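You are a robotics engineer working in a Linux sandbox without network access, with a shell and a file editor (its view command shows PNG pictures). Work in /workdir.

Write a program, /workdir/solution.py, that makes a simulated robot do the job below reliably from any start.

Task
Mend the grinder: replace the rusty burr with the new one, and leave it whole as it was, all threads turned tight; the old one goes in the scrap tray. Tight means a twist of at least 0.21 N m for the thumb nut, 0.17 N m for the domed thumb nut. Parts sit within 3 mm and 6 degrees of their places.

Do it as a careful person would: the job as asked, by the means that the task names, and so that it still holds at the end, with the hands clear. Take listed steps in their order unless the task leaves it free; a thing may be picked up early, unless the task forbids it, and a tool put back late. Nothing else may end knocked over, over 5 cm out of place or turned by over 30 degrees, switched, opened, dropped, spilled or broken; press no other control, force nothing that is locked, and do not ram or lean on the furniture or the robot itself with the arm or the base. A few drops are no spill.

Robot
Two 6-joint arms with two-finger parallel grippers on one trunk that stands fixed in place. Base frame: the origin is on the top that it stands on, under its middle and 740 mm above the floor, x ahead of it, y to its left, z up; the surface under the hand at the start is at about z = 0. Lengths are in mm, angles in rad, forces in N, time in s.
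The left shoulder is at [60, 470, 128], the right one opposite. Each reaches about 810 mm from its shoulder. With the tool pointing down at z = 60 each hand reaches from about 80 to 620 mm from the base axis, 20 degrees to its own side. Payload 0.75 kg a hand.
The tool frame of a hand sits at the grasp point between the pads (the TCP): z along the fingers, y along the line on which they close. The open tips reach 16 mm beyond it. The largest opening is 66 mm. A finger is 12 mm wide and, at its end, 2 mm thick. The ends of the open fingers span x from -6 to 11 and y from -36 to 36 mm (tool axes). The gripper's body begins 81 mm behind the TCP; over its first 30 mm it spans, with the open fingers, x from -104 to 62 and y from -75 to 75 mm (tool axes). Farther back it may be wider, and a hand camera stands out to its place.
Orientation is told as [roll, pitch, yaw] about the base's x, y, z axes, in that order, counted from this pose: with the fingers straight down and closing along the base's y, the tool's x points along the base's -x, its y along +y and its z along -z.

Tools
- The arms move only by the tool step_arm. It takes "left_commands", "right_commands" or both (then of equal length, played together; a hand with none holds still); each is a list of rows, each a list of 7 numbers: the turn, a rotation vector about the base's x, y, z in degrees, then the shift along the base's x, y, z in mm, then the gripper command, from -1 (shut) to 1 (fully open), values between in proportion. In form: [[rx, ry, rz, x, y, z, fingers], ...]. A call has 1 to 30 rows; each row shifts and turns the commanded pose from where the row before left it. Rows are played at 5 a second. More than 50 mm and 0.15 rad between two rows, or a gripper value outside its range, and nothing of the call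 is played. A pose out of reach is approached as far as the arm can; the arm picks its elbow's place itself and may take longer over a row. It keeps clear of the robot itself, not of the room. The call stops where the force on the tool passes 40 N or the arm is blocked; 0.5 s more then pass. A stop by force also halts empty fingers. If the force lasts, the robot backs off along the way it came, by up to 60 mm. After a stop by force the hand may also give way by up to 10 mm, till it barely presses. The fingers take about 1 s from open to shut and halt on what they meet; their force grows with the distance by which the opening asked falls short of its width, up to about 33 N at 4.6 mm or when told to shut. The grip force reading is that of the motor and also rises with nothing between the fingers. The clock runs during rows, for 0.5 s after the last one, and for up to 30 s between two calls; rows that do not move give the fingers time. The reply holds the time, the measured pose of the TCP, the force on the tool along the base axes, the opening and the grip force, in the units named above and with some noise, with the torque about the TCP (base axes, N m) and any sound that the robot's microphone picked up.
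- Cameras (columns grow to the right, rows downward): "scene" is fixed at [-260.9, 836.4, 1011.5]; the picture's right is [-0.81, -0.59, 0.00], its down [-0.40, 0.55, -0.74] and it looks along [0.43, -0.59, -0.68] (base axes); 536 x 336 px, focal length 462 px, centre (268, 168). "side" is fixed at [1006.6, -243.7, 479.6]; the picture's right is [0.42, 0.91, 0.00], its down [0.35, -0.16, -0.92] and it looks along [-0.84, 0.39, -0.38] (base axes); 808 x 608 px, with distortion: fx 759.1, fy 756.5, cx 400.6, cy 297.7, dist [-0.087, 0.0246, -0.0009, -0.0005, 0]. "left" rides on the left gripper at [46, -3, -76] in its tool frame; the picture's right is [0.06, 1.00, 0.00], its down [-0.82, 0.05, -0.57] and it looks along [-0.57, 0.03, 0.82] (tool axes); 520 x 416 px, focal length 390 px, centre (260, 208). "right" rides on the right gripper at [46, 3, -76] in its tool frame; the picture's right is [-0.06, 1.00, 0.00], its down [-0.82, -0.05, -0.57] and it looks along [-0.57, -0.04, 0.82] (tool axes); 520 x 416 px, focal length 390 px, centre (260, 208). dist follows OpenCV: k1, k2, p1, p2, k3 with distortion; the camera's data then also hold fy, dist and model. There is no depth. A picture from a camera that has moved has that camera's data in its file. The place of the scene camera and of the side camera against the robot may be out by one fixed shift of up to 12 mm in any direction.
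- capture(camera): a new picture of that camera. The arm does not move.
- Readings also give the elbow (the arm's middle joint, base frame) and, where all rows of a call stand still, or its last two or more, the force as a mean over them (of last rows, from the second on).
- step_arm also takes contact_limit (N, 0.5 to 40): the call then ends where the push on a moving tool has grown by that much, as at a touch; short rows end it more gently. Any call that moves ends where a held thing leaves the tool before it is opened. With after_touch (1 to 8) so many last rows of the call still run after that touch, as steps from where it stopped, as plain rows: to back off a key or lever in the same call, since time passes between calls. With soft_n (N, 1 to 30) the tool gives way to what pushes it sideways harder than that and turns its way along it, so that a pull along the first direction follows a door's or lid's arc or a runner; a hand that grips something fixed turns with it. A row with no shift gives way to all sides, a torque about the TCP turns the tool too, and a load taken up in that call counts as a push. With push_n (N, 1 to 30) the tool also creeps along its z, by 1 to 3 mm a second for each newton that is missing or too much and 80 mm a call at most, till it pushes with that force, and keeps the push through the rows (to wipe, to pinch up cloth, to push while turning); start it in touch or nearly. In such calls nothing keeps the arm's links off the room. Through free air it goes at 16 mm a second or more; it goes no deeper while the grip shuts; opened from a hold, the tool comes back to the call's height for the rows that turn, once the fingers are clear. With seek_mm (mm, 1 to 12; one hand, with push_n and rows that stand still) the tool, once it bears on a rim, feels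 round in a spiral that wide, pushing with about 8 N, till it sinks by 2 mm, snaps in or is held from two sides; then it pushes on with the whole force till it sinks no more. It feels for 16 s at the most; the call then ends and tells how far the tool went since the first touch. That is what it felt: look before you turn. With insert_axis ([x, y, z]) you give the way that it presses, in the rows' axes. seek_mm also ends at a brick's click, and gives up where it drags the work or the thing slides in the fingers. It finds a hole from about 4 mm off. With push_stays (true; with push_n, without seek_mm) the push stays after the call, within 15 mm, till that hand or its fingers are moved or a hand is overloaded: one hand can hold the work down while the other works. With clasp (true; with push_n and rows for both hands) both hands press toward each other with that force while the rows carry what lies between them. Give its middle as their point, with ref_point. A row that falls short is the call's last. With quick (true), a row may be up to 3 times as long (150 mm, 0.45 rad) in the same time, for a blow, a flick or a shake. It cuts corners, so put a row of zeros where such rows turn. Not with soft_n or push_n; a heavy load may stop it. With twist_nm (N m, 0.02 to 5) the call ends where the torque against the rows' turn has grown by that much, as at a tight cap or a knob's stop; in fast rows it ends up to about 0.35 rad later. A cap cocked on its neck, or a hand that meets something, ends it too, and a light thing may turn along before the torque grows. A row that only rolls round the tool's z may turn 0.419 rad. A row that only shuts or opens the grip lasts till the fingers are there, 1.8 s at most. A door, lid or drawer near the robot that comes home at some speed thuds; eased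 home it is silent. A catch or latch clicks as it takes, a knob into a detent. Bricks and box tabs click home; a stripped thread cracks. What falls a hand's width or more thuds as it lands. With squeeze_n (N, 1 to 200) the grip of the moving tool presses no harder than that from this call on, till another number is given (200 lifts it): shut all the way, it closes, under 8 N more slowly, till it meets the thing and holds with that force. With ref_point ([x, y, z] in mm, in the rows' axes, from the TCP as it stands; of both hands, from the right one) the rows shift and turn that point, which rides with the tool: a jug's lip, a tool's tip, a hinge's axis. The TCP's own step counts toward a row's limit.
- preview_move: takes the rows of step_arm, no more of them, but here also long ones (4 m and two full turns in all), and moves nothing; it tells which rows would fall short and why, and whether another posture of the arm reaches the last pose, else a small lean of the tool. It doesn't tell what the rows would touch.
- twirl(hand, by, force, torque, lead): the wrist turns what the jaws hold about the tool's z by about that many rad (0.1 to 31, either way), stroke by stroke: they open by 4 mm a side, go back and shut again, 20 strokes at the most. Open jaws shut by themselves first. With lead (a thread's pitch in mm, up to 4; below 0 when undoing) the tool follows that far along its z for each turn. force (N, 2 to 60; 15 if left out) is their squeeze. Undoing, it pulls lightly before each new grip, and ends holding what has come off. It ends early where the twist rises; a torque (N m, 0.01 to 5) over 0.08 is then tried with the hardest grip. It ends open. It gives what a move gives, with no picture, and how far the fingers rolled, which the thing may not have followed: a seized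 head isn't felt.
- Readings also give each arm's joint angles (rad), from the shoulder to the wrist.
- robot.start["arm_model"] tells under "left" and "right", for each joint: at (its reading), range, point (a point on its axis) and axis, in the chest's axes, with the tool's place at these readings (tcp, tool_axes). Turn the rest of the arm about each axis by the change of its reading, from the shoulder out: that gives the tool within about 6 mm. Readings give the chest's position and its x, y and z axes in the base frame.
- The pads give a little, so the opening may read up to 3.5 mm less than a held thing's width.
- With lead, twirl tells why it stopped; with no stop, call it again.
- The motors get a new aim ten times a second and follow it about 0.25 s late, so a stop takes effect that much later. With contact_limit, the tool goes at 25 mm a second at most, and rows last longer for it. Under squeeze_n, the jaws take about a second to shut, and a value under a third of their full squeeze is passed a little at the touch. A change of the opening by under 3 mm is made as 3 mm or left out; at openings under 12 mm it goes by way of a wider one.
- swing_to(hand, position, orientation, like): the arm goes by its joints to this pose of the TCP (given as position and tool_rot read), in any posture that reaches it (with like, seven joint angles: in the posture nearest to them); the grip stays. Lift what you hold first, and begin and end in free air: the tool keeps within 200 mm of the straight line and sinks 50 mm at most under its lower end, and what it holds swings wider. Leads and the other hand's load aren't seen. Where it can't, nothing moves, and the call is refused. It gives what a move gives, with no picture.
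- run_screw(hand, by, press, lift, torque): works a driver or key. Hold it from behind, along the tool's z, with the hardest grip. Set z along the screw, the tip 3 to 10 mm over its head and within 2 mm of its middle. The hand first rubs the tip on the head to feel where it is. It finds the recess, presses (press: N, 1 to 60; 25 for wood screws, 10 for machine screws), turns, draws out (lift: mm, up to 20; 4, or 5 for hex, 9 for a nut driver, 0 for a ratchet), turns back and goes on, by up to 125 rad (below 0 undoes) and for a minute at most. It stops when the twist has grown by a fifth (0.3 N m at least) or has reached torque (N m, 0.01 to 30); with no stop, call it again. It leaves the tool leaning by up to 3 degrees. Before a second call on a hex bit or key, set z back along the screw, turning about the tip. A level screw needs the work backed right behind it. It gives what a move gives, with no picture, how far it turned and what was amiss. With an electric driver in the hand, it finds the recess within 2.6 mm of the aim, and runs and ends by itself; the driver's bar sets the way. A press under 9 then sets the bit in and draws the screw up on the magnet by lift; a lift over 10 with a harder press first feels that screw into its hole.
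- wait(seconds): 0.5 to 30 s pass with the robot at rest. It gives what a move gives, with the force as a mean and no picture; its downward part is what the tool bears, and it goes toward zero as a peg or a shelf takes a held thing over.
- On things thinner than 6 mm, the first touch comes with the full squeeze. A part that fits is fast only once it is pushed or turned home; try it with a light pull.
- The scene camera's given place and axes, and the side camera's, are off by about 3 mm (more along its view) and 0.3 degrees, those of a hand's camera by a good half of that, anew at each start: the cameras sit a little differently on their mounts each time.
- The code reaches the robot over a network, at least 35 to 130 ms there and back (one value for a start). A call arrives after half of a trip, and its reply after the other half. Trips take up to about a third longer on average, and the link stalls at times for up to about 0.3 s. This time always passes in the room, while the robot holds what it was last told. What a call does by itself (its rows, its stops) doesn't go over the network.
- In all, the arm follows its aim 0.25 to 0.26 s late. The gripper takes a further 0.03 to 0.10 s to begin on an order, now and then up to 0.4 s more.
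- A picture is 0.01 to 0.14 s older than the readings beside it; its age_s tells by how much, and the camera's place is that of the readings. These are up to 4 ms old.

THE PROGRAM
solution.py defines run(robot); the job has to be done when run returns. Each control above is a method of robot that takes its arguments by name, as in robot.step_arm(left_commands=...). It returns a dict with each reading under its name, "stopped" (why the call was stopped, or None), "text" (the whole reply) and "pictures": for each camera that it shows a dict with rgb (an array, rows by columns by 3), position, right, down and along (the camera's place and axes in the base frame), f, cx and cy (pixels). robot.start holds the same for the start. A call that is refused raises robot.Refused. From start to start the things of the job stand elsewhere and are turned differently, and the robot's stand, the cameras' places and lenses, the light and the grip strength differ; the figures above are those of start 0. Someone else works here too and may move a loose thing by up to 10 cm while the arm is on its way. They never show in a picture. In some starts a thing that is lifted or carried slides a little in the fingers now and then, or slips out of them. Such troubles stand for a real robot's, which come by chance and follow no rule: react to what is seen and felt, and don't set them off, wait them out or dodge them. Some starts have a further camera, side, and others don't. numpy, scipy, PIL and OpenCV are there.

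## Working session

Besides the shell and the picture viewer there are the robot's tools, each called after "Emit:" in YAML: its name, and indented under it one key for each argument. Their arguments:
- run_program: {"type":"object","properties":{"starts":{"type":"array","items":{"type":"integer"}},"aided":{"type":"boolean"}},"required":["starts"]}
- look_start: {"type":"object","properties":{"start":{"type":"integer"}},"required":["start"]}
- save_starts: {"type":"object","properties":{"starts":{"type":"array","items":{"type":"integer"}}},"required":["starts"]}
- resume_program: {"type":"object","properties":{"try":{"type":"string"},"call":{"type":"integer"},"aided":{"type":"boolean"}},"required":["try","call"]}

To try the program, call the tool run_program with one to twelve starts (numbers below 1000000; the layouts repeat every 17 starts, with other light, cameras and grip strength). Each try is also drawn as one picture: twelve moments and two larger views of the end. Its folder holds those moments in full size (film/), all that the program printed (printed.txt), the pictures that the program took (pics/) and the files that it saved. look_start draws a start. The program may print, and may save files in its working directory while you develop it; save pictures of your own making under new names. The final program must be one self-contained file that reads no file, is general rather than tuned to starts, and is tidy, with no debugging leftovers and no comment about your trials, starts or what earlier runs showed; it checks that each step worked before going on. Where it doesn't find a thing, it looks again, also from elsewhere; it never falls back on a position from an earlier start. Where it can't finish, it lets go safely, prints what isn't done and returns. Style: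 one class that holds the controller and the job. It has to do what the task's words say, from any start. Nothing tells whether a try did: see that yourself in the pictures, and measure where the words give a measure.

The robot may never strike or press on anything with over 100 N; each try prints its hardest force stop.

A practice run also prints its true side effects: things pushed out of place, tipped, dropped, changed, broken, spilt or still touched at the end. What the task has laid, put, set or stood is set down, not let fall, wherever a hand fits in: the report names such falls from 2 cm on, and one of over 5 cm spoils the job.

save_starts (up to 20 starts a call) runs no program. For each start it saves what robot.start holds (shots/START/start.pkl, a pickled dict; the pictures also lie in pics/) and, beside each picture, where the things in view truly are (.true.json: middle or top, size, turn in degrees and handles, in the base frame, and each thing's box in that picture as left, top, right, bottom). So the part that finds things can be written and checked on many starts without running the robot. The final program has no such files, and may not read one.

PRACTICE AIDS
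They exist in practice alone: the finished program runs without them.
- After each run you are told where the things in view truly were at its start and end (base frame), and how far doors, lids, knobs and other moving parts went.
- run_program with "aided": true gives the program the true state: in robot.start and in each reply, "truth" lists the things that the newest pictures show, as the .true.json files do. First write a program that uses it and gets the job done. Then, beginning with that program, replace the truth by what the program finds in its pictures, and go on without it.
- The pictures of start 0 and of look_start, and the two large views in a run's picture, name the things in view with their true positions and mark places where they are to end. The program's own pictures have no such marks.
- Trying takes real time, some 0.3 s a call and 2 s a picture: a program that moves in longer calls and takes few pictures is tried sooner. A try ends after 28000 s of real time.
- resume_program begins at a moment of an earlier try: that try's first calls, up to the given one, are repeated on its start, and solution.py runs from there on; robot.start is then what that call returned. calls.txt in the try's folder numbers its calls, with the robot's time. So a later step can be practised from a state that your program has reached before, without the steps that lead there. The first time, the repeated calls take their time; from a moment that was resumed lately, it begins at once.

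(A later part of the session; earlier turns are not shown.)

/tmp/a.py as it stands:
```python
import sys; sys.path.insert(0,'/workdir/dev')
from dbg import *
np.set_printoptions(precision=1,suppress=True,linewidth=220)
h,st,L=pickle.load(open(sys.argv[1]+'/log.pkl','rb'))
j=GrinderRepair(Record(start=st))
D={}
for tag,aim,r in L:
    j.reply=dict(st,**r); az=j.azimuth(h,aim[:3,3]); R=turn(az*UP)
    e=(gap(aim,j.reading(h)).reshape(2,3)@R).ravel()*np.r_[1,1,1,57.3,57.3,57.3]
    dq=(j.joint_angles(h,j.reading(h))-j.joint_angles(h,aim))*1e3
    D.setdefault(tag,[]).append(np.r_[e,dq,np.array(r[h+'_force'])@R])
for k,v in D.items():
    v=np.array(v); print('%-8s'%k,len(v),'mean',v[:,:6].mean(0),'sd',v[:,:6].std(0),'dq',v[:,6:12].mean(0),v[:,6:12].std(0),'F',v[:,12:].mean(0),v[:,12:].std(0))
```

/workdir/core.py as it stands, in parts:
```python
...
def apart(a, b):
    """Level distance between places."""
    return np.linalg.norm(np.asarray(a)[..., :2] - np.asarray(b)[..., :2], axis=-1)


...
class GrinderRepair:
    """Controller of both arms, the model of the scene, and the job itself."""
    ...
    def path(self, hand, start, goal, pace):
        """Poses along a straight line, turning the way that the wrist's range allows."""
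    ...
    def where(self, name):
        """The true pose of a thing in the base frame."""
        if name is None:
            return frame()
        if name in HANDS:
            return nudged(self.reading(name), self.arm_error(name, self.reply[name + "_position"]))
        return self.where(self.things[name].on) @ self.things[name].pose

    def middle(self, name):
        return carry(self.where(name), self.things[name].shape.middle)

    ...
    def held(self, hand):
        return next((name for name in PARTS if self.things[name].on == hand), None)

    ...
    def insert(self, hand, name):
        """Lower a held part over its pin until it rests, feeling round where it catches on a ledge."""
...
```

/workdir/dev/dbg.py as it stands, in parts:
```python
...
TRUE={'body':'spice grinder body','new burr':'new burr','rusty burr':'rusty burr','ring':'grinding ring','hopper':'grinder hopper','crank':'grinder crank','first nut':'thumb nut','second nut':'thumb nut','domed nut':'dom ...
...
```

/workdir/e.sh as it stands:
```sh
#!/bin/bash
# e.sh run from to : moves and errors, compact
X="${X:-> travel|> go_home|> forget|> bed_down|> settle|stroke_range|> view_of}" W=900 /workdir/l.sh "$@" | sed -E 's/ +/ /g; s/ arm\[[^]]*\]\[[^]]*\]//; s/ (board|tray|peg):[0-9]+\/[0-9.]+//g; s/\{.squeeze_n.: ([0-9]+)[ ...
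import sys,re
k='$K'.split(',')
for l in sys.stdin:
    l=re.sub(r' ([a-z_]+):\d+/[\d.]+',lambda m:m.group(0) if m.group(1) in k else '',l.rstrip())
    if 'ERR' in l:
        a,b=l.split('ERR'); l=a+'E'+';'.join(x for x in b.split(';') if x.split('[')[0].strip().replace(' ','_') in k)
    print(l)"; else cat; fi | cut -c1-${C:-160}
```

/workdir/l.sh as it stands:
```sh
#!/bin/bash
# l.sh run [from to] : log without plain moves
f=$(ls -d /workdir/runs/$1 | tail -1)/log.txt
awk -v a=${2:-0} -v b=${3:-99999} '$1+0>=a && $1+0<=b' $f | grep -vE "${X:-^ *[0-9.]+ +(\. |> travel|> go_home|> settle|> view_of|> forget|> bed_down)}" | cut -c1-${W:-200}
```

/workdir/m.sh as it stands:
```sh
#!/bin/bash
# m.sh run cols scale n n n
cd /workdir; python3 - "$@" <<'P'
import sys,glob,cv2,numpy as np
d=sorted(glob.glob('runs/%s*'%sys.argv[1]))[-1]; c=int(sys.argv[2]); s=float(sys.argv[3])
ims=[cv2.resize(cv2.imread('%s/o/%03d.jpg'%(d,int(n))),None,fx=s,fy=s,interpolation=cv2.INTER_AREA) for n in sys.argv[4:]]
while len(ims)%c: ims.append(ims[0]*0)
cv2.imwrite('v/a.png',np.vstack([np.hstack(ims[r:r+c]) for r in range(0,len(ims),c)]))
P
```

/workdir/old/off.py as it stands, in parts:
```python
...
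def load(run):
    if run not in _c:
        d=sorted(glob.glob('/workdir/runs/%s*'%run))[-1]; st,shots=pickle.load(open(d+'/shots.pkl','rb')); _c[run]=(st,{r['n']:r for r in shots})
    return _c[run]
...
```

```bash
cd /workdir && for s in 13 2 0; do echo start $s; python3 /tmp/a.py runs/013_start$s | sed -E 's/ sd \[0\. 0\. 0\. 0\. 0\. 0\.\]//; s/ \[0\. 0\. 0\. 0\. 0\. 0\.\]//; s/ \[0\. 0\. 0\.\]//; s/ +/ /g' | grep -vE "^(start|pre-?(1.5|2.5)|pulse-?(1.5|2.5))" | cut -c1-190; done
```

```text
start 13
a 12 mean [ -2.2 -1.7 -11.8 -0.2 1.2 -0.2] sd [0.8 1.2 1.4 0.1 0.1 0.1] dq [ 2.1 7.4 26.4 2.9 -12.3 -0.5] [2.7 5.4 8.6 1.6 5.4 3.2] F [-2. -0.1 -0.6] [7.5 0.5 2.9]
b 12 mean [ -2.4 -2.4 -18. -0.1 1.8 -0.2] sd [0.8 1.3 3. 0.1 0.3 0.1] dq [ 3.9 15.1 33.6 1.9 -17.3 0.9] [2.5 6.1 8.9 1.2 4.9 3.4] F [ 8.1 -0.3 1.3] [8.2 0.6 2.6]
c 12 mean [ -2.9 -3.8 -14.8 -0.1 1.5 -0.3] sd [0.8 0.8 2.3 0.1 0.2 0.1] dq [ 6.3 8.9 33.6 2.6 -15.6 1.9] [1.5 4.3 7.8 1.4 4.3 2. ] F [ 5.2 -0.3 0.9] [8.5 0.4 3.2]
d 12 mean [ -3.3 -4.1 -14.5 -0.1 1.6 -0.2] sd [0.9 0.8 1.6 0.1 0.1 0.1] dq [ 7.2 8.1 34. 1.7 -13.8 3.5] [1.5 4.6 8. 1.2 5.5 2. ] F [-0.9 -0.2 -1.3] [11.1 0.5 3.9]
e 12 mean [ -2.1 -4.6 -15.6 -0.1 1.8 -0.1] sd [0.6 1.1 2.5 0.1 0.2 0.1] dq [ 8. 17.5 21.4 1.8 -7.2 5.9] [2.1 3.8 6.4 1. 5.3 2.5] F [ 3.1 0.2 -0. ] [11.4 0.5 4. ]
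pre2 1 mean [ 0.3 -5.2 -14.2 0. 1.3 -0.1] dq [ 9.8 21.2 10. 0. -8.2 7.7] F [15. -0.1 5. ]
pulse2 1 mean [ -1.6 -5.6 -15.9 0. 1.7 -0.1] dq [ 10.7 17.3 22.6 0.1 -10.9 8.6] F [15.8 0.2 4.3]
pre-2 1 mean [ -1.5 -5.3 -14.5 -0.1 1.7 -0.1] dq [ 9.4 18.1 16.5 2.1 -5.7 7.4] F [-2. 0.3 -2.8]
pulse-2 1 mean [ -1.9 -4.8 -15.7 0.1 1.9 -0.1] dq [ 9.9 20.7 16. -1.9 -2.7 7.8] F [-6.2 0.6 -3.6]
pre3 1 mean [ -1.2 -4.8 -13.7 0.1 1.3 -0.2] dq [ 9.9 13.7 21.6 -2. -12.3 6.8] F [15.6 0.8 4.7]
pulse3 1 mean [-3.2 -4.6 -9.6 0.3 0.9 -0.3] dq [ 10.6 -3.9 38.9 -5. -19.9 5.4] F [10.8 -1.1 4.9]
pre-3 1 mean [ -1. -4.9 -13.4 0.1 1.2 -0.2] dq [ 10. 12.7 22.4 -2. -14. 6.9] F [10.2 -0.3 3.5]
pulse-3 1 mean [ -1.8 -3.5 -24.2 0.1 2.4 -0. ] dq [ 7.4 28.6 30.5 -1.8 -17.1 7.3] F [13.5 1.3 0.7]
start 2
a 12 mean [ -2.2 0.8 -14.7 0.1 1.2 0. ] sd [0.6 0.4 0.5 0.1 0.1 0.1] dq [ 1.2 13.8 26.5 1. -19.9 0.2] [0.9 1.6 3.8 1.1 2.9 1.7] F [-2.2 0.1 -0.9] [5.4 0.5 2.1]
b 12 mean [ -2.9 0.6 -17.3 0.1 1.4 -0.1] sd [0.6 0.6 1.1 0.1 0.1 0.1] dq [ 0.5 15.3 32.9 1.7 -24.2 1.4] [1.4 3. 3.8 1.4 2.6 2.4] F [4.8 0.1 0.6] [4.5 0.5 1.5]
c 12 mean [ -2.7 1.2 -16. 0.1 1.3 -0.1] sd [0.8 0.3 1.4 0.1 0.2 0.1] dq [ 2.1 13.9 30.6 1. -22.7 4. ] [0.7 4.6 4.2 1.1 1.8 1.6] F [-1.1 0. -1.5] [4.7 0.4 1.6]
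d 12 mean [ -1.6 2. -15.7 0.1 1.3 -0.3] sd [0.4 0.5 0.7 0.1 0.1 0.1] dq [ 3.1 18.7 21.8 2.4 -17.7 7.3] [1.3 2.4 3.1 2. 2.7 2.4] F [ 1.2 0.1 -0.4] [5.4 0.6 2.2]
e 12 mean [ -1.7 1.7 -19.1 0.1 1.9 -0.3] sd [0.6 0.5 1.4 0.1 0.2 0.1] dq [ 2.6 27.8 18.3 2. -13.1 8.2] [0.9 3.8 3.3 1.1 2.2 1.7] F [ 2.2 -0. -0.9] [4.9 0.6 1.9]
pre2 1 mean [ -2.5 1.5 -18.4 0.2 1.7 -0.4] dq [ 1.7 22. 25.4 3.1 -17.5 8.5] F [ 8. -0.5 2.1]
pulse2 1 mean [ -2.3 1.2 -15.9 0. 1.4 -0.3] dq [ 2.5 17.5 24.5 0.1 -17. 7.7] F [ 2.2 -0.2 -0.4]
pre-2 1 mean [ -1.6 1.4 -18. 0.1 1.7 -0.3] dq [ 1.9 24.5 19.9 2.1 -15.4 6.9] F [ 5.5 -0.1 0.9]
pulse-2 1 mean [ -2. 1.2 -20.2 0.2 2. -0.4] dq [ 0.8 28.8 20.2 4.2 -14.1 7.5] F [-0.9 -0.5 -3.2]
pre3 1 mean [ -2.9 1.9 -16.6 0.2 1.7 -0.4] dq [ 2.6 19.4 23.6 3.2 -13.1 9.5] F [ 0. 0. -0.8]
pulse3 1 mean [ -2.1 2.7 -11. -0.2 0.6 -0.1] dq [ 6.7 5.2 28.2 -3.1 -22.4 9.4] F [5.5 0.6 3.6]
pre-3 1 mean [ -2.5 2.4 -18.3 0. 1.7 -0.3] dq [ 4.9 21.1 26.5 0.1 -18.7 10.1] F [ 8.9 -0.1 2.2]
pulse-3 1 mean [ -3. 1.3 -24.5 0.4 2.6 -0.6] dq [ -0.4 35.8 23.2 7.4 -13.1 9.9] F [ 0.4 -0. -4.3]
top 1 mean [ -5.6 2. -17.6 0.2 1.7 -0.3] dq [ 2.8 23.8 21.2 3.3 -15. 6.7] F [ 6. -0.8 -0.2]
down0 1 mean [ -5.3 1.4 -17.9 0. 1.7 -0.3] dq [ 2.8 25.4 19.6 0.1 -14.9 8. ] F [ 2.3 0.3 -2.1]
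down1 1 mean [ -5.3 1. -17.8 0. 1.7 -0.3] dq [ 2.1 25.6 18.9 0.1 -14.5 7.3] F [ 3.2 0.3 -0.7]
down2 1 mean [ -5. 1.7 -16.7 0.1 1.3 -0.4] dq [ 2.7 20.7 23.5 2.2 -21.2 9. ] F [-0.2 -0.1 -2. ]
down3 1 mean [ -5.2 2.1 -14.3 0.3 1.3 -0.4] dq [ 2.2 16.6 22.2 5.5 -16.8 7.3] F [0.1 1.1 0.1]
down4 1 mean [ -4.8 2.3 -11.8 0.2 1.1 -0.3] dq [ 3.1 13.2 19.3 4.4 -12.5 6.6] F [ 3. -1. 4.3]
down5 1 mean [-5.1 2.5 -9.1 0.1 0.9 -0.4] dq [ 4.3 6.3 21.8 2.2 -12. 10.7] F [3.7 0. 8. ]
down6 1 mean [-5.2 2.5 -6.6 0.3 0.7 -0.4] dq [ 3. 0.7 22.5 5.4 -10.3 8. ] F [-7.9 1.1 5.3]
down7 1 mean [-5.2 2.5 -4.1 0.2 0.6 -0.4] dq [ 3.8 -3.9 21.7 3.2 -6.8 9.7] F [-6.9 0.7 10.6]
down8 1 mean [-5.1 2.5 -1.7 0.2 0.9 -0.3] dq [ 3.9 -4.4 13.9 3.3 5.5 7.8] F [-12.7 -0.9 13.5]
down9 1 mean [-5. 2.4 0.8 0.2 0.6 -0.4] dq [ 3.4 -10.2 15.2 4.3 6. 7.8] F [-2.7 -0.4 19.6]
down10 1 mean [-5.1 2.4 3.4 0.1 0.3 -0.4] dq [ 4.1 -17.3 18.4 2.1 4.9 10.5] F [-16.2 -0.6 17.6]
start 0
a 12 mean [ -4.2 -0.4 -11. 0.2 1. -0. ] sd [0.7 0.5 0.3 0.1 0.1 0.1] dq [ 2.5 14.8 19. -3.3 -16.2 3.2] [1. 2. 2.9 1.5 1.8 2.5] F [-3.9 -0.4 -1.1] [3.1 0.6 1.5]
b 12 mean [ -3.9 -0.2 -13.5 0.2 1.2 0.3] sd [0.6 0.5 0.6 0.1 0.1 0.1] dq [ 2.1 21.8 17.6 -3.9 -17.7 9.3] [1.2 2. 3.1 1.2 2.6 2.2] F [ 0.1 0.2 -1.3] [2.8 0.5 1. ]
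c 12 mean [ -5. -1.2 -13.4 0.2 1.2 0.3] sd [0.6 0.3 0.9 0.1 0.1 0.1] dq [ 4.8 18.1 23.3 -4.4 -21.1 11.8] [1.3 2.9 2.5 1.9 1.2 1.9] F [ 0.4 0.4 -0.6] [2.7 0.5 1. ]
d 12 mean [ -5.3 -1.5 -13.5 0.3 1.2 0.1] sd [0.3 0.4 0.4 0.1 0.1 0.1] dq [ 6.3 17.5 24.2 -5.6 -21.1 10.9] [1.3 1. 1.2 1.7 1.4 2.1] F [ 1.2 -0.3 -0.8] [2.4 0.8 0.9]
e 12 mean [ -5.5 -1.7 -15.4 0.1 1.5 0.2] sd [0.6 0.4 0.8 0.1 0.1 0.1] dq [ 4.6 22.9 23.3 -1. -20.2 7.9] [0.7 2.3 1.9 1.6 1.5 2.4] F [ 1.1 -0.3 -2. ] [2.9 0.6 1.2]
pre2 1 mean [ -5.8 -2. -14.3 0.1 1.3 0.2] dq [ 5.9 18.6 25.8 -2.2 -21.3 9.9] F [-2.4 0.7 -0.8]
pulse2 1 mean [ -5.7 -2.5 -13.7 -0. 1.2 0.1] dq [ 6.2 16.6 26.4 0. -22.1 8. ] F [-0.1 -0.1 -1.3]
pre-2 1 mean [ -5.9 -1.3 -14.5 -0. 1.2 0.4] dq [ 3.2 17.4 28.4 0. -24.8 10. ] F [ 1.1 -0.2 -1.5]
pulse-2 1 mean [ -6.3 -1.7 -15.6 -0.1 1.5 0.5] dq [ 3.2 21.3 26.6 2.4 -20.9 10.9] F [ 1.8 -0.2 -1.1]
pre3 1 mean [ -5. -1.8 -14.2 0.1 1.2 0.3] dq [ 5.4 19.5 24. -2.2 -22.5 11.4] F [ 3.5 0.3 -2. ]
pulse3 1 mean [ -5.4 -2.9 -10.2 0.3 0.7 -0. ] dq [ 10.3 7.3 27.3 -6.9 -21.5 13.5] F [-8. -0.1 -1. ]
pre-3 1 mean [ -5.8 -2. -14.4 -0. 1.1 0.3] dq [ 5. 16.4 29.4 0. -26.9 9.8] F [ 0.7 0.1 -0.7]
pulse-3 1 mean [ -5.3 -1.8 -19.3 -0.2 1.8 0.6] dq [ 2.4 33.2 22.5 4.8 -23.8 10.9] F [10.7 0.6 -0.9]
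top 1 mean [ -6.3 -2.8 -14. -0. 1.1 0.4] dq [ 6.9 17.1 27.7 0. -24.8 13.7] F [1.8 0.5 0.5]
down0 1 mean [ -6.8 -2. -16.1 -0. 1.3 0.4] dq [ 4.9 21.5 29.2 0.1 -27.7 11.7] F [-1.8 0.9 -2.5]
down1 1 mean [ -7.1 -2.4 -15.4 -0. 1.2 0.3] dq [ 6. 18.7 31. 0. -28.7 10.8] F [ 3.2 -0.2 -1.3]
down2 1 mean [ -5.9 -2.8 -14.9 -0.1 1.1 0.4] dq [ 6.1 20.7 26. 2.4 -26.7 11.6] F [7.1 0.7 1.6]
down3 1 mean [ -6.3 -3.2 -12.4 -0.1 1. 0.3] dq [ 7. 14.4 26.2 2.4 -22.6 10.5] F [ 2.5 -0.8 4.1]
down4 1 mean [ -6.5 -3.4 -10. -0.1 0.7 0.3] dq [ 7.5 7. 28.5 2.4 -22.5 11.1] F [-0.3 -1. 6.3]
down5 1 mean [-6.5 -3.4 -7.5 -0.2 0.5 0.4] dq [ 7.1 -0.1 29.9 3.5 -21.9 11.9] F [-3.9 -0.4 10. ]
down6 1 mean [-6.5 -3.4 -5. -0.2 0.6 0.3] dq [ 6.5 -2.9 24.4 4.8 -10.6 8.7] F [-3.3 -0.1 14.3]
down7 1 mean [-6.6 -3.5 -2.5 -0.1 0.1 0.3] dq [ 7.8 -12.4 29.7 2.2 -15.4 11.4] F [-12.8 -0.7 17.4]
down8 1 mean [-6.7 -3.4 0. -0.2 -0.2 0.3] dq [ 6.6 -19.7 31.6 4.6 -14.9 8.8] F [-7.6 -0.4 23.4]
down9 1 mean [-6.7 -3.4 2.6 0. -0.3 0.3] dq [ 8.6 -26. 31.3 -0.4 -11.3 13.7] F [-15.6 -0.6 25. ]
```

```bash
cd /workdir && XX="> travel|> go_home|> forget|> bed_down|> settle|stroke_range|> view_of|match|follow"; K=domed_nut C=190 X="$XX" ./e.sh 011_start2 185 292 | sed -E 's/ T-?[0-9.]+//' | head -48; echo; K=rusty_burr C=190 X="$XX" ./e.sh 011_start13 832 900 | sed -E 's/ T-?[0-9.]+//' | head -40
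```

```text
 187.3 . l14 [340.5 100.0 190.2] y65 l0 F[1.1 -2.4 1.8] w23.8
 190.9 . l14 [340.6 100.7 191.1] y151 l0 F[-5.4 6.7 -3.9] w33.9
 192.3 . l1 [340.2 100.5 191.5] y151 l0 F[-1.8 1.8 0.2] w24.0 sq18
 195.7 . l14 [341.2 100.3 192.0] y66 l1 F[-0.8 0.6 -0.2] w24.0
 196.5 . l1 [341.1 100.3 192.0] y67 l1 F[3.5 -4.4 4.7] w24.3 sq7
 198.7 . l8 [341.4 99.5 210.2] y67 l1 F[-8.2 9.8 -6.0] w24.3
 199.5 . l1 [341.1 99.4 210.1] y67 l1 F[-4.2 7.4 -3.9] w23.7 sq200
 199.5 < unscrew = left
 199.5 > set_down(left, domed nut, _)
 199.5 #28 l domed_nut:71/0.91 E domed nut[-3.0 -4.0 0.2] t1/1
 203.6 . l35 [302.7 49.7 173.5] y3 l1 F[0.2 1.6 2.7] w0.0 ['stopped in row 11 (left hand): the held thing left the tool; the commanded pose is now the measured one']
 203.6 !! SETBACK stopped in row 11 (left hand): the held thing left the tool; the commanded pose is now the measured one
 203.6 > recover()
 203.6 > put_away(left)
 203.6 > lower_away(left)
 203.6 > back_off(left)
 204.5 . l1 [302.8 49.5 176.5] y3 l1 F[-1.3 2.5 -2.9] w0.0
 205.9 . l1 [302.8 49.4 176.8] y3 l1 F[0.4 -0.9 -0.5] w33.9
 207.3 . l4 [303.6 47.9 191.7] y3 l2 F[-3.9 7.6 -5.2] w33.9
 208.1 . l1 [303.3 48.7 213.2] y2 l2 F[-5.6 9.7 -4.3] w33.9
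 208.1 > search(domed nut, [301.7 49.4 164.2])
 211.0 . l11 [267.3 105.7 337.0] y-60 l2 F[-0.7 1.3 -6.3] w65.9
 211.0 > examine(domed nut, [406.6 26.7 24.1])
 211.0 #29 l E
 221.2 . l40 [397.0 11.2 124.5] y79 l2 F[0.8 -2.0 3.7] w65.9
 221.2 < examine = False
 221.2 > examine(domed nut, [304.1 49.0 102.1])
 221.2 #30 l E
 231.4 . l40 [298.7 48.0 184.4] y-60 l1 F[7.8 -12.3 2.8] w65.9
 231.4 #31 l domed_nut:21/0.77 E domed nut[-65.3 -17.2 1.1] t16/90
 235.2 . l10 [288.3 40.8 192.5] y-9 l1 F[6.0 -10.0 3.2] w65.9
 235.2 #32 l domed_nut:28/0.24 E domed nut[-64.4 -19.3 -5.4] t16/90
 242.2 . l30 [310.1 53.8 196.7] y-112 l1 F[-5.4 7.4 -2.6] w65.9
 242.2 < examine = False
 242.2 #33 l domed_nut:17/0.10 E
 245.0 . l10 [289.0 111.9 233.5] y-58 l1 F[7.1 -11.8 4.1] w65.9
 245.0 > examine(domed nut, [311.6 -173.9 24.1])
 245.0 #34 l E
 249.5 . l14 [289.5 429.7 301.6] y0 l1 F[6.6 -2.1 3.8] w65.9
 252.7 . r13 [306.6 -197.6 113.6] y48 l0 F[-5.4 -7.4 0.0] w65.9
 252.7 #35 r domed_nut:53/0.36 E domed nut[-47.8 -238.7 -78.2] t75/90
 256.4 . r10 [318.0 -196.9 113.4] y100 l0 F[-4.1 -3.5 0.4] w65.9
 256.4 #36 r domed_nut:56/0.40 E domed nut[-46.9 -237.8 -82.5] t74/90
 263.2 . r30 [300.7 -178.7 111.4] y-3 l1 F[-0.5 -2.2 2.3] w65.9
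 263.2 < examine = False
 263.2 #37 r domed_nut:83/0.42 E
 266.9 . r14 [282.7 -432.4 287.5] y-0 l1 F[0.8 0.7 -5.9] w65.9
 270.3 . l14 [233.6 121.1 245.6] y-63 l1 F[-4.3 8.6 -4.7] w65.9

 832.9 . l3 [372.7 164.6 114.1] y-44 l0 F[0.4 -0.8 -7.7] w33.0
 834.5 . l5 [373.1 164.1 125.0] y-44 l0 F[-1.9 1.7 -8.4] w33.0
 834.5 #99 l rusty_burr:161/0.83 E rusty burr[0.5 1.8 1.1] t1/0
 836.4 . l5 [373.1 163.9 138.0] y-44 l0 F[-1.7 0.3 -8.1] w33.0
 838.0 . l5 [372.7 164.1 152.5] y-44 l1 F[0.1 -0.1 -7.8] w33.0
 839.6 . l5 [372.8 163.9 166.1] y-44 l1 F[-3.4 1.6 -8.9] w33.0
 839.6 #100 l rusty_burr:186/0.86 E rusty burr[0.0 1.9 1.7] t1/1
 841.4 . l5 [373.3 164.2 178.2] y-44 l1 F[-1.9 2.1 -9.5] w33.0
 843.0 . l5 [373.9 162.9 194.9] y-44 l2 F[-0.4 0.2 -7.3] w33.0
 844.0 . l2 [372.4 164.1 201.9] y-44 l1 F[-6.3 5.9 -6.6] w33.0
 844.0 #101 l rusty_burr:185/0.86 E rusty burr[-0.4 1.6 1.2] t1/1
 844.0 > set_down(left, rusty burr, _)
 844.0 #102 l rusty_burr:185/0.86 E rusty burr[-0.5 1.7 1.2] t1/1
 848.2 . l15 [316.4 -43.7 49.5] y26 l1 F[-10.7 22.9 -2.5] w32.8
 848.2 #103 l rusty_burr:179/0.84 E rusty burr[-0.5 3.8 -3.2] t0/0
 849.6 . l3 [316.7 -44.7 38.9] y25 l0 F[-10.8 22.7 -3.9] w32.8
 849.6 > sink(left, _, -8)
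 851.0 . l4 [317.5 -47.5 36.7] y25 l0 F[-11.3 23.0 -3.5] w32.8
 852.4 . l4 [317.0 -47.7 35.2] y25 l0 F[11.3 -21.0 0.9] w32.8
 853.8 . l4 [315.9 -45.8 27.8] y25 l0 F[11.1 -25.1 0.0] w32.8
 855.2 . l4 [315.4 -46.2 27.7] y25 l1 F[11.6 -24.9 0.7] w32.8
 856.6 . l4 [316.1 -45.7 27.7] y25 l1 F[6.7 -14.6 -1.0] w32.8
 858.0 . l4 [316.4 -45.7 27.7] y25 l1 F[-8.1 15.6 -0.2] w32.8
 859.4 . l4 [316.4 -45.5 27.6] y25 l1 F[-10.9 20.9 -1.3] w32.8
 860.8 . l4 [316.7 -46.1 27.9] y25 l0 F[-11.3 24.3 2.1] w32.8
 862.2 . l4 [317.2 -46.9 27.5] y25 l1 F[11.0 -21.5 5.6] w32.8
 863.6 . l4 [317.1 -46.8 27.6] y25 l1 F[11.0 -23.9 2.7] w32.8
 865.0 . l4 [317.2 -46.7 27.7] y25 l1 F[0.7 -2.3 5.6] w32.8
 866.4 . l4 [317.3 -46.8 27.6] y25 l1 F[-2.6 5.0 6.1] w32.8
 867.8 . l4 [316.9 -46.8 27.5] y25 l1 F[10.0 -21.5 3.7] w32.8
 869.2 . l4 [316.9 -46.6 27.6] y25 l1 F[12.0 -24.9 4.1] w32.8
 870.6 . l4 [316.6 -46.0 27.7] y25 l1 F[3.8 -10.7 10.6] w32.8
 870.6 < sink = False
 870.6 > let_go(left, rusty burr, None)
 871.4 . l1 [316.0 -44.8 27.5] y25 l1 F[-4.3 7.7 -2.3] w32.8
 873.2 . l1 [316.0 -44.9 27.6] y25 l1 F[-6.7 12.7 -2.3] w42.8
 874.6 . l4 [315.7 -44.4 39.6] y25 l0 F[-4.1 7.5 -5.3] w42.8
 874.6 #104 l rusty_burr:176/0.89 E rusty burr[0.2 2.4 -0.2] t0/0
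 876.4 . l5 [317.8 -47.9 76.1] y25 l1 F[-1.7 4.8 -7.4] w42.8
 876.4 plan rusty burr 0.0s: right yaw 63 lean 0
```

```bash
cd /workdir && XX="> travel|> go_home|> forget|> bed_down|> settle|stroke_range|> view_of|match|follow"; K=rusty_burr C=190 X="$XX" ./e.sh 011_start13 890 968 | sed -E 's/ T-?[0-9.]+//' | grep -vE "^ ?[0-9.]+ \. [lr][1-5] " | head -30; for r in 2 13 11; do grep -B3 "the held thing left" runs/011_start$r/log.txt | grep -E "^ *[0-9.]+ +\. " | sed -E 's/ +/ /g' | cut -c1-130; echo; done; ./m.sh 011_start2 4 0.47 28 29 30 31 34 35 38 39
```

```text
 891.1 #107 r rusty_burr:150/0.91 E rusty burr[0.2 -0.0 -0.1] t0/0
 894.7 #108 r rusty_burr:166/0.94 E rusty burr[0.1 -0.0 -0.1] t0/0
 901.1 #109 r rusty_burr:182/0.94 E rusty burr[0.1 0.0 -0.2] t0/0
 903.3 > lift(right, rusty burr)
 906.5 < bring = right
 906.5 > set_down(right, rusty burr, _)
 906.5 #110 r rusty_burr:170/0.91 E rusty burr[-0.4 0.5 0.0] t0/0
 909.2 . r12 [316.3 -141.8 60.7] y54 l1 F[-2.5 -2.6 -0.3] w0.0 ['stopped in row 6 (right hand): the held thing left the tool; the commanded pose is now the measured one']
 909.2 !! SETBACK stopped in row 6 (right hand): the held thing left the tool; the commanded pose is now the measured one
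 909.2 > recover()
 909.2 > put_away(right)
 909.2 > lower_away(right)
 909.2 > back_off(right)
 914.8 . r7 [319.7 -136.3 202.8] y54 l1 F[0.1 -0.3 -5.8] w42.0
 914.8 > search(rusty burr, [314.9 -143.5 52.9])
 916.5 > examine(rusty burr, [317.1 -89.5 12.0])
 916.5 #111 r E
 920.1 . r7 [307.8 -102.5 131.9] y56 l2 F[0.8 0.1 4.3] w66.0
 920.1 #112 r rusty_burr:104/0.95 E rusty burr[0.6 0.6 3.4] t0/0
 923.8 . r10 [321.4 -108.1 130.9] y108 l1 F[-3.5 -4.5 0.4] w66.0
 923.8 #113 r rusty_burr:103/0.94 E rusty burr[1.6 0.9 2.1] t0/0
 928.1 . r17 [298.4 -91.0 130.2] y4 l1 F[-3.9 -7.0 -1.7] w66.0
 928.1 < examine = True
 928.1 < search = True
 928.1 > bring(rusty burr, _)
 928.1 plan rusty burr 0.0s: right yaw 60 lean 0
 928.1 > take(right, rusty burr, [1.5 2.6 18.8])
 928.1 > approach(right, rusty burr, _, 20)
 928.1 #114 r rusty_burr:103/0.93 E rusty burr[1.5 1.6 -0.0] t0/0
 931.0 . r10 [319.5 -85.8 90.2] y60 l2 F[1.4 1.9 4.2] w42.0
 203.6 . l35 [302.7 49.7 173.5] y3 l1 F[0.2 1.6 2.7] T-0.01 w0.0 ['stopped in row 11 (left hand): the held thing left the tool; th
 567.3 . l1 [294.8 54.3 143.8] y177 l1 F[-3.1 5.3 -2.3] T0.04 w26.2 {'squeeze_n': 18.0} 
 569.3 . l6 [296.9 51.9 144.3] y-86 l2 F[4.6 -7.4 5.0] T-0.06 w25.4 
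 570.7 . l1 [297.0 52.1 144.3] y-85 l3 F[6.0 -11.5 2.6] T-0.07 w25.6 {'squeeze_n': 7.0} 
 573.3 . l8 [297.6 54.5 165.5] y-85 l2 F[1.7 -1.2 1.4] T-0.01 w11.4 ['stopped in row 8 (left hand): the held thing left the tool; 

 909.2 . r12 [316.3 -141.8 60.7] y54 l1 F[-2.5 -2.6 -0.3] T-0.02 w0.0 ['stopped in row 6 (right hand): the held thing left the too
1782.4 . l9 [390.3 236.3 154.0] y-139 l12 F[-4.2 3.4 -1.4] T-0.02 w0.0 ['stopped in row 9 (left hand): the held thing left the too

 452.0 . r1 [259.3 -22.7 143.9] y34 l0 F[1.1 1.9 0.5] T0.03 w27.4 {'squeeze_n': 18.0} 
 453.8 . r6 [258.3 -22.4 144.1] y134 l1 F[-1.7 -1.7 -0.2] T-0.02 w27.4 
 455.1 . r1 [258.3 -22.4 144.1] y135 l1 F[-0.1 0.8 -0.6] T-0.04 w27.7 {'squeeze_n': 7.0} 
 457.4 . r8 [259.5 -20.7 165.3] y135 l1 F[0.1 -0.1 -0.2] T0.03 w7.2 ['stopped in row 6 (right hand): the held thing left the tool;
```

View /workdir/v/a.png

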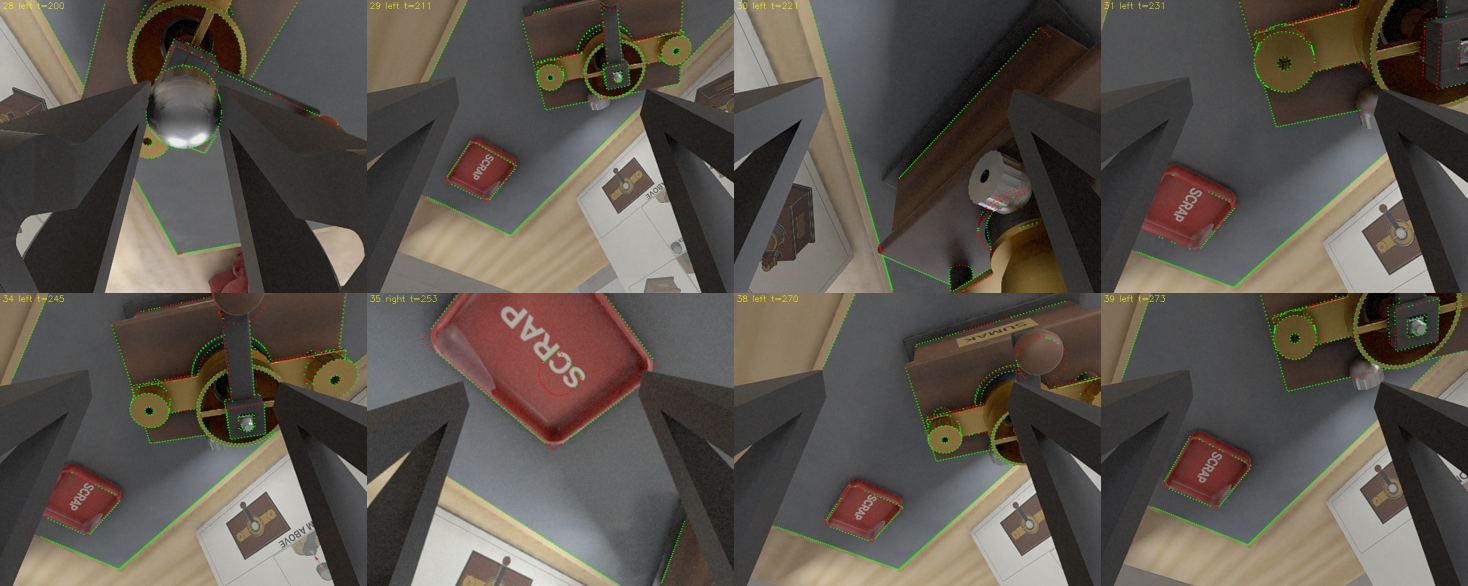

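```bash
cd /workdir && K=domed_nut C=200 X="> travel|> go_home|> forget|> settle|stroke_range|> view_of|follow| \. " ./e.sh 011_start2 208 292 | grep -E "match|exam|search|domed_nut|bed" | cut -c1-170 | tail -28; cat > /tmp/b.py <<'E'
import sys; sys.path.insert(0,'/workdir/dev')
from off import *
D={}
for run in sorted(glob.glob('/workdir/runs/011*')):
    st=pickle.load(open(run+'/s/start.pkl','rb')); j=GrinderRepair(Record(start=st))
    for f in sorted(glob.glob(run+'/s/[0-9]*.pkl')):
        r=pickle.load(open(f,'rb')); snap=r['after']; j.reply=snap['reply']
        for name,(on,pose,known) in snap['things'].items():
            t=j.things[name]; t.on,t.pose,t.known=on,pose.copy(),known
        n=j.held(r['hand']); T={t['name']:t for t in r['truth'] or ()}
        if n and 'spice grinder body' in T and apart(j.middle(n),j.middle('body'))<75:
            c=[t for t in r['truth'] if t['name']==TRUE[n]]
            if not c: continue
            t=min(c,key=lambda t:np.linalg.norm(t['centre']-j.middle(n)))
            if t.get('tilt',0)>8: continue
            e=j.middle(n)-t['centre']-(j.where('body')[:3,3]-np.r_[T['spice grinder body']['centre'][:2],90])
            if np.linalg.norm(e)<8: D.setdefault((n,run[-7:]),[]).append(e@j.where(r['hand'])[:3,:3])
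for k in sorted(D): v=np.array(D[k]); print(k,len(v),np.median(v,0),v.std(0))
print(T['spice grinder body'])
E
python3 /tmp/b.py
```

```text
 252.7 match domed nut n=60 reach 6 0.1s: 0.28[315.6 -178.2 26.8] 0.27[302.3 -191.5 23.9] 0.27[303.5 -177.8 23.9]
 252.7 #35 r domed_nut:53/0.36 E domed nut[-47.8 -238.7 -78.2] t75/90
 256.4 #36 r domed_nut:56/0.40 E domed nut[-46.9 -237.8 -82.5] t74/90
 263.2 < examine = False
 263.2 #37 r domed_nut:83/0.42 E
 270.3 match domed nut n=72 reach 44 0.4s: 0.41[178.9 -129.9 24.1] 0.38[177.9 -44.7 24.1] 0.26[166.7 -27.6 12.1]
 270.3 match domed nut n=60 reach 6 0.1s: 0.26[303.4 -161.6 24.1] 0.25[316.4 -164.6 24.1] 0.25[306.5 -164.0 22.4]
 272.7 match domed nut n=60 reach 44 0.4s: 0.31[302.6 -204.9 22.4] 0.31[301.7 -185.9 24.1] 0.30[305.9 -186.1 24.1]
 272.7 match domed nut n=51 reach 6 0.1s: 0.28[409.3 36.1 22.4] 0.24[409.8 36.5 24.1] 0.24[549.2 -110.0 10.4]
 275.5 match domed nut n=0 reach 44 0.0s:
 275.5 match domed nut n=0 reach 6 0.0s:
 277.1 match domed nut n=0 reach 44 0.0s:
 277.1 match domed nut n=0 reach 6 0.0s:
 278.6 match domed nut n=0 reach 44 0.0s:
 278.6 match domed nut n=0 reach 6 0.0s:
 280.5 match domed nut n=24 reach 44 0.4s: 0.35[555.5 98.5 12.1] 0.29[556.5 168.8 10.4] 0.28[530.4 122.8 12.1]
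 280.5 match domed nut n=24 reach 6 0.0s: 0.27[549.2 168.6 12.1] 0.25[540.8 152.7 10.4] 0.23[556.5 168.8 10.4]
 283.0 match domed nut n=48 reach 44 0.4s: 0.35[528.3 23.9 12.1] 0.26[486.4 121.3 12.1] 0.25[472.9 225.2 24.1]
 283.0 match domed nut n=48 reach 6 0.1s: 0.31[526.1 25.9 12.1] 0.29[353.9 189.9 24.1] 0.26[353.6 191.8 24.1]
 283.0 > examine(domed nut, [529.3 35.8 12.1])
 286.7 match domed nut n=130 reach 44 0.5s: 0.37[519.8 31.5 14.8] 0.32[523.6 32.0 12.1] 0.26[522.7 53.4 12.2]
 286.7 match domed nut n=60 reach 6 0.1s: 0.38[519.8 31.5 14.8] 0.34[523.8 30.8 12.1] 0.29[524.2 52.3 12.1]
 286.7 #45 l domed_nut:66/0.63 E domed nut[154.6 -28.2 -87.8] t69/90
 289.0 #46 l domed_nut:67/0.63 E domed nut[154.5 -28.1 -87.5] t68/90
 290.6 > bed_down(domed nut)
 290.6 < examine = True
 290.6 < search = True
 290.6 #47 l domed_nut:66/0.65 E domed nut[154.4 -28.1 -87.3] t68/90
('crank', '_start0') 2 [-1.51  0.46 -2.21] [0.02 0.36 0.05]
('crank', '_start2') 2 [-1.32 -0.44 -1.54] [0.08 0.04 0.16]
('crank', '_start5') 2 [-1.87 -0.63 -2.41] [0.01 0.04 0.07]
('crank', 'start11') 2 [-0.92 -1.44 -1.88] [0.   0.02 0.04]
('crank', 'start13') 2 [-1.75 -1.41 -1.04] [0.07 0.49 0.2 ]
('domed nut', '_start0') 1 [ 0.84  0.4  -0.24] [0. 0. 0.]
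('domed nut', '_start2') 1 [ 0.55  0.35 -0.24] [0. 0. 0.]
('domed nut', '_start5') 1 [ 0.61 -0.06 -1.36] [0. 0. 0.]
('domed nut', 'start11') 1 [-0.56 -0.47 -0.59] [0. 0. 0.]
('domed nut', 'start13') 1 [ 1.31  0.07 -0.22] [0. 0. 0.]
('first nut', '_start0') 1 [-3.86  1.48  2.29] [0. 0. 0.]
('first nut', '_start5') 4 [-1.44 -0.17  1.67] [0.14 0.54 0.66]
('first nut', 'start11') 1 [-1.47  0.91  0.9 ] [0. 0. 0.]
('first nut', 'start13') 5 [ 0.14  0.48 -2.68] [0.8  0.36 2.41]
('hopper', '_start5') 49 [-0.29  0.27 -0.35] [2.25 1.17 1.83]
('hopper', 'start11') 3 [ 0.3  -0.31 -0.39] [0.18 0.32 0.06]
('hopper', 'start13') 33 [ 0.09 -0.45 -0.27] [0.31 0.4  0.38]
('new burr', '_start5') 22 [ 1.46 -0.54 -1.25] [0.38 0.64 0.33]
('new burr', 'start11') 82 [ 0.52 -0.08 -1.7 ] [0.61 0.53 1.03]
('new burr', 'start13') 16 [ 0.43  0.36 -0.72] [0.83 0.5  0.44]
('ring', '_start5') 14 [ 0.37 -0.37 -0.15] [0.21 0.33 0.37]
('ring', 'start11') 15 [0.98 0.29 2.85] [1.53 1.04 1.91]
('ring', 'start13') 12 [ 0.5   0.08 -0.32] [2.07 0.81 1.79]
('rusty burr', '_start5') 3 [ 0.41  0.53 -0.55] [0.4  0.07 0.15]
('rusty burr', 'start11') 3 [ 0.8  -0.24 -0.8 ] [0.29 0.22 0.46]
('rusty burr', 'start13') 4 [ 1.06 -0.42 -1.17] [0.25 0.11 0.25]
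('second nut', '_start0') 1 [-2.89  1.64  0.7 ] [0. 0. 0.]
('second nut', '_start5') 1 [-0.88 -0.04  2.39] [0. 0. 0.]
('second nut', 'start11') 1 [-2.13  0.7   1.9 ] [0. 0. 0.]
('second nut', 'start13') 1 [-0.98  0.48  3.06] [0. 0. 0.]
{'name': 'spice grinder body', 'centre': [336.0, 94.0, 92.0], 'size': [180.0, 120.0, 161.0], 'yaw': -95.0, 'tilt': 0, 'foot_top_z': [12.0, 173.0]}
```

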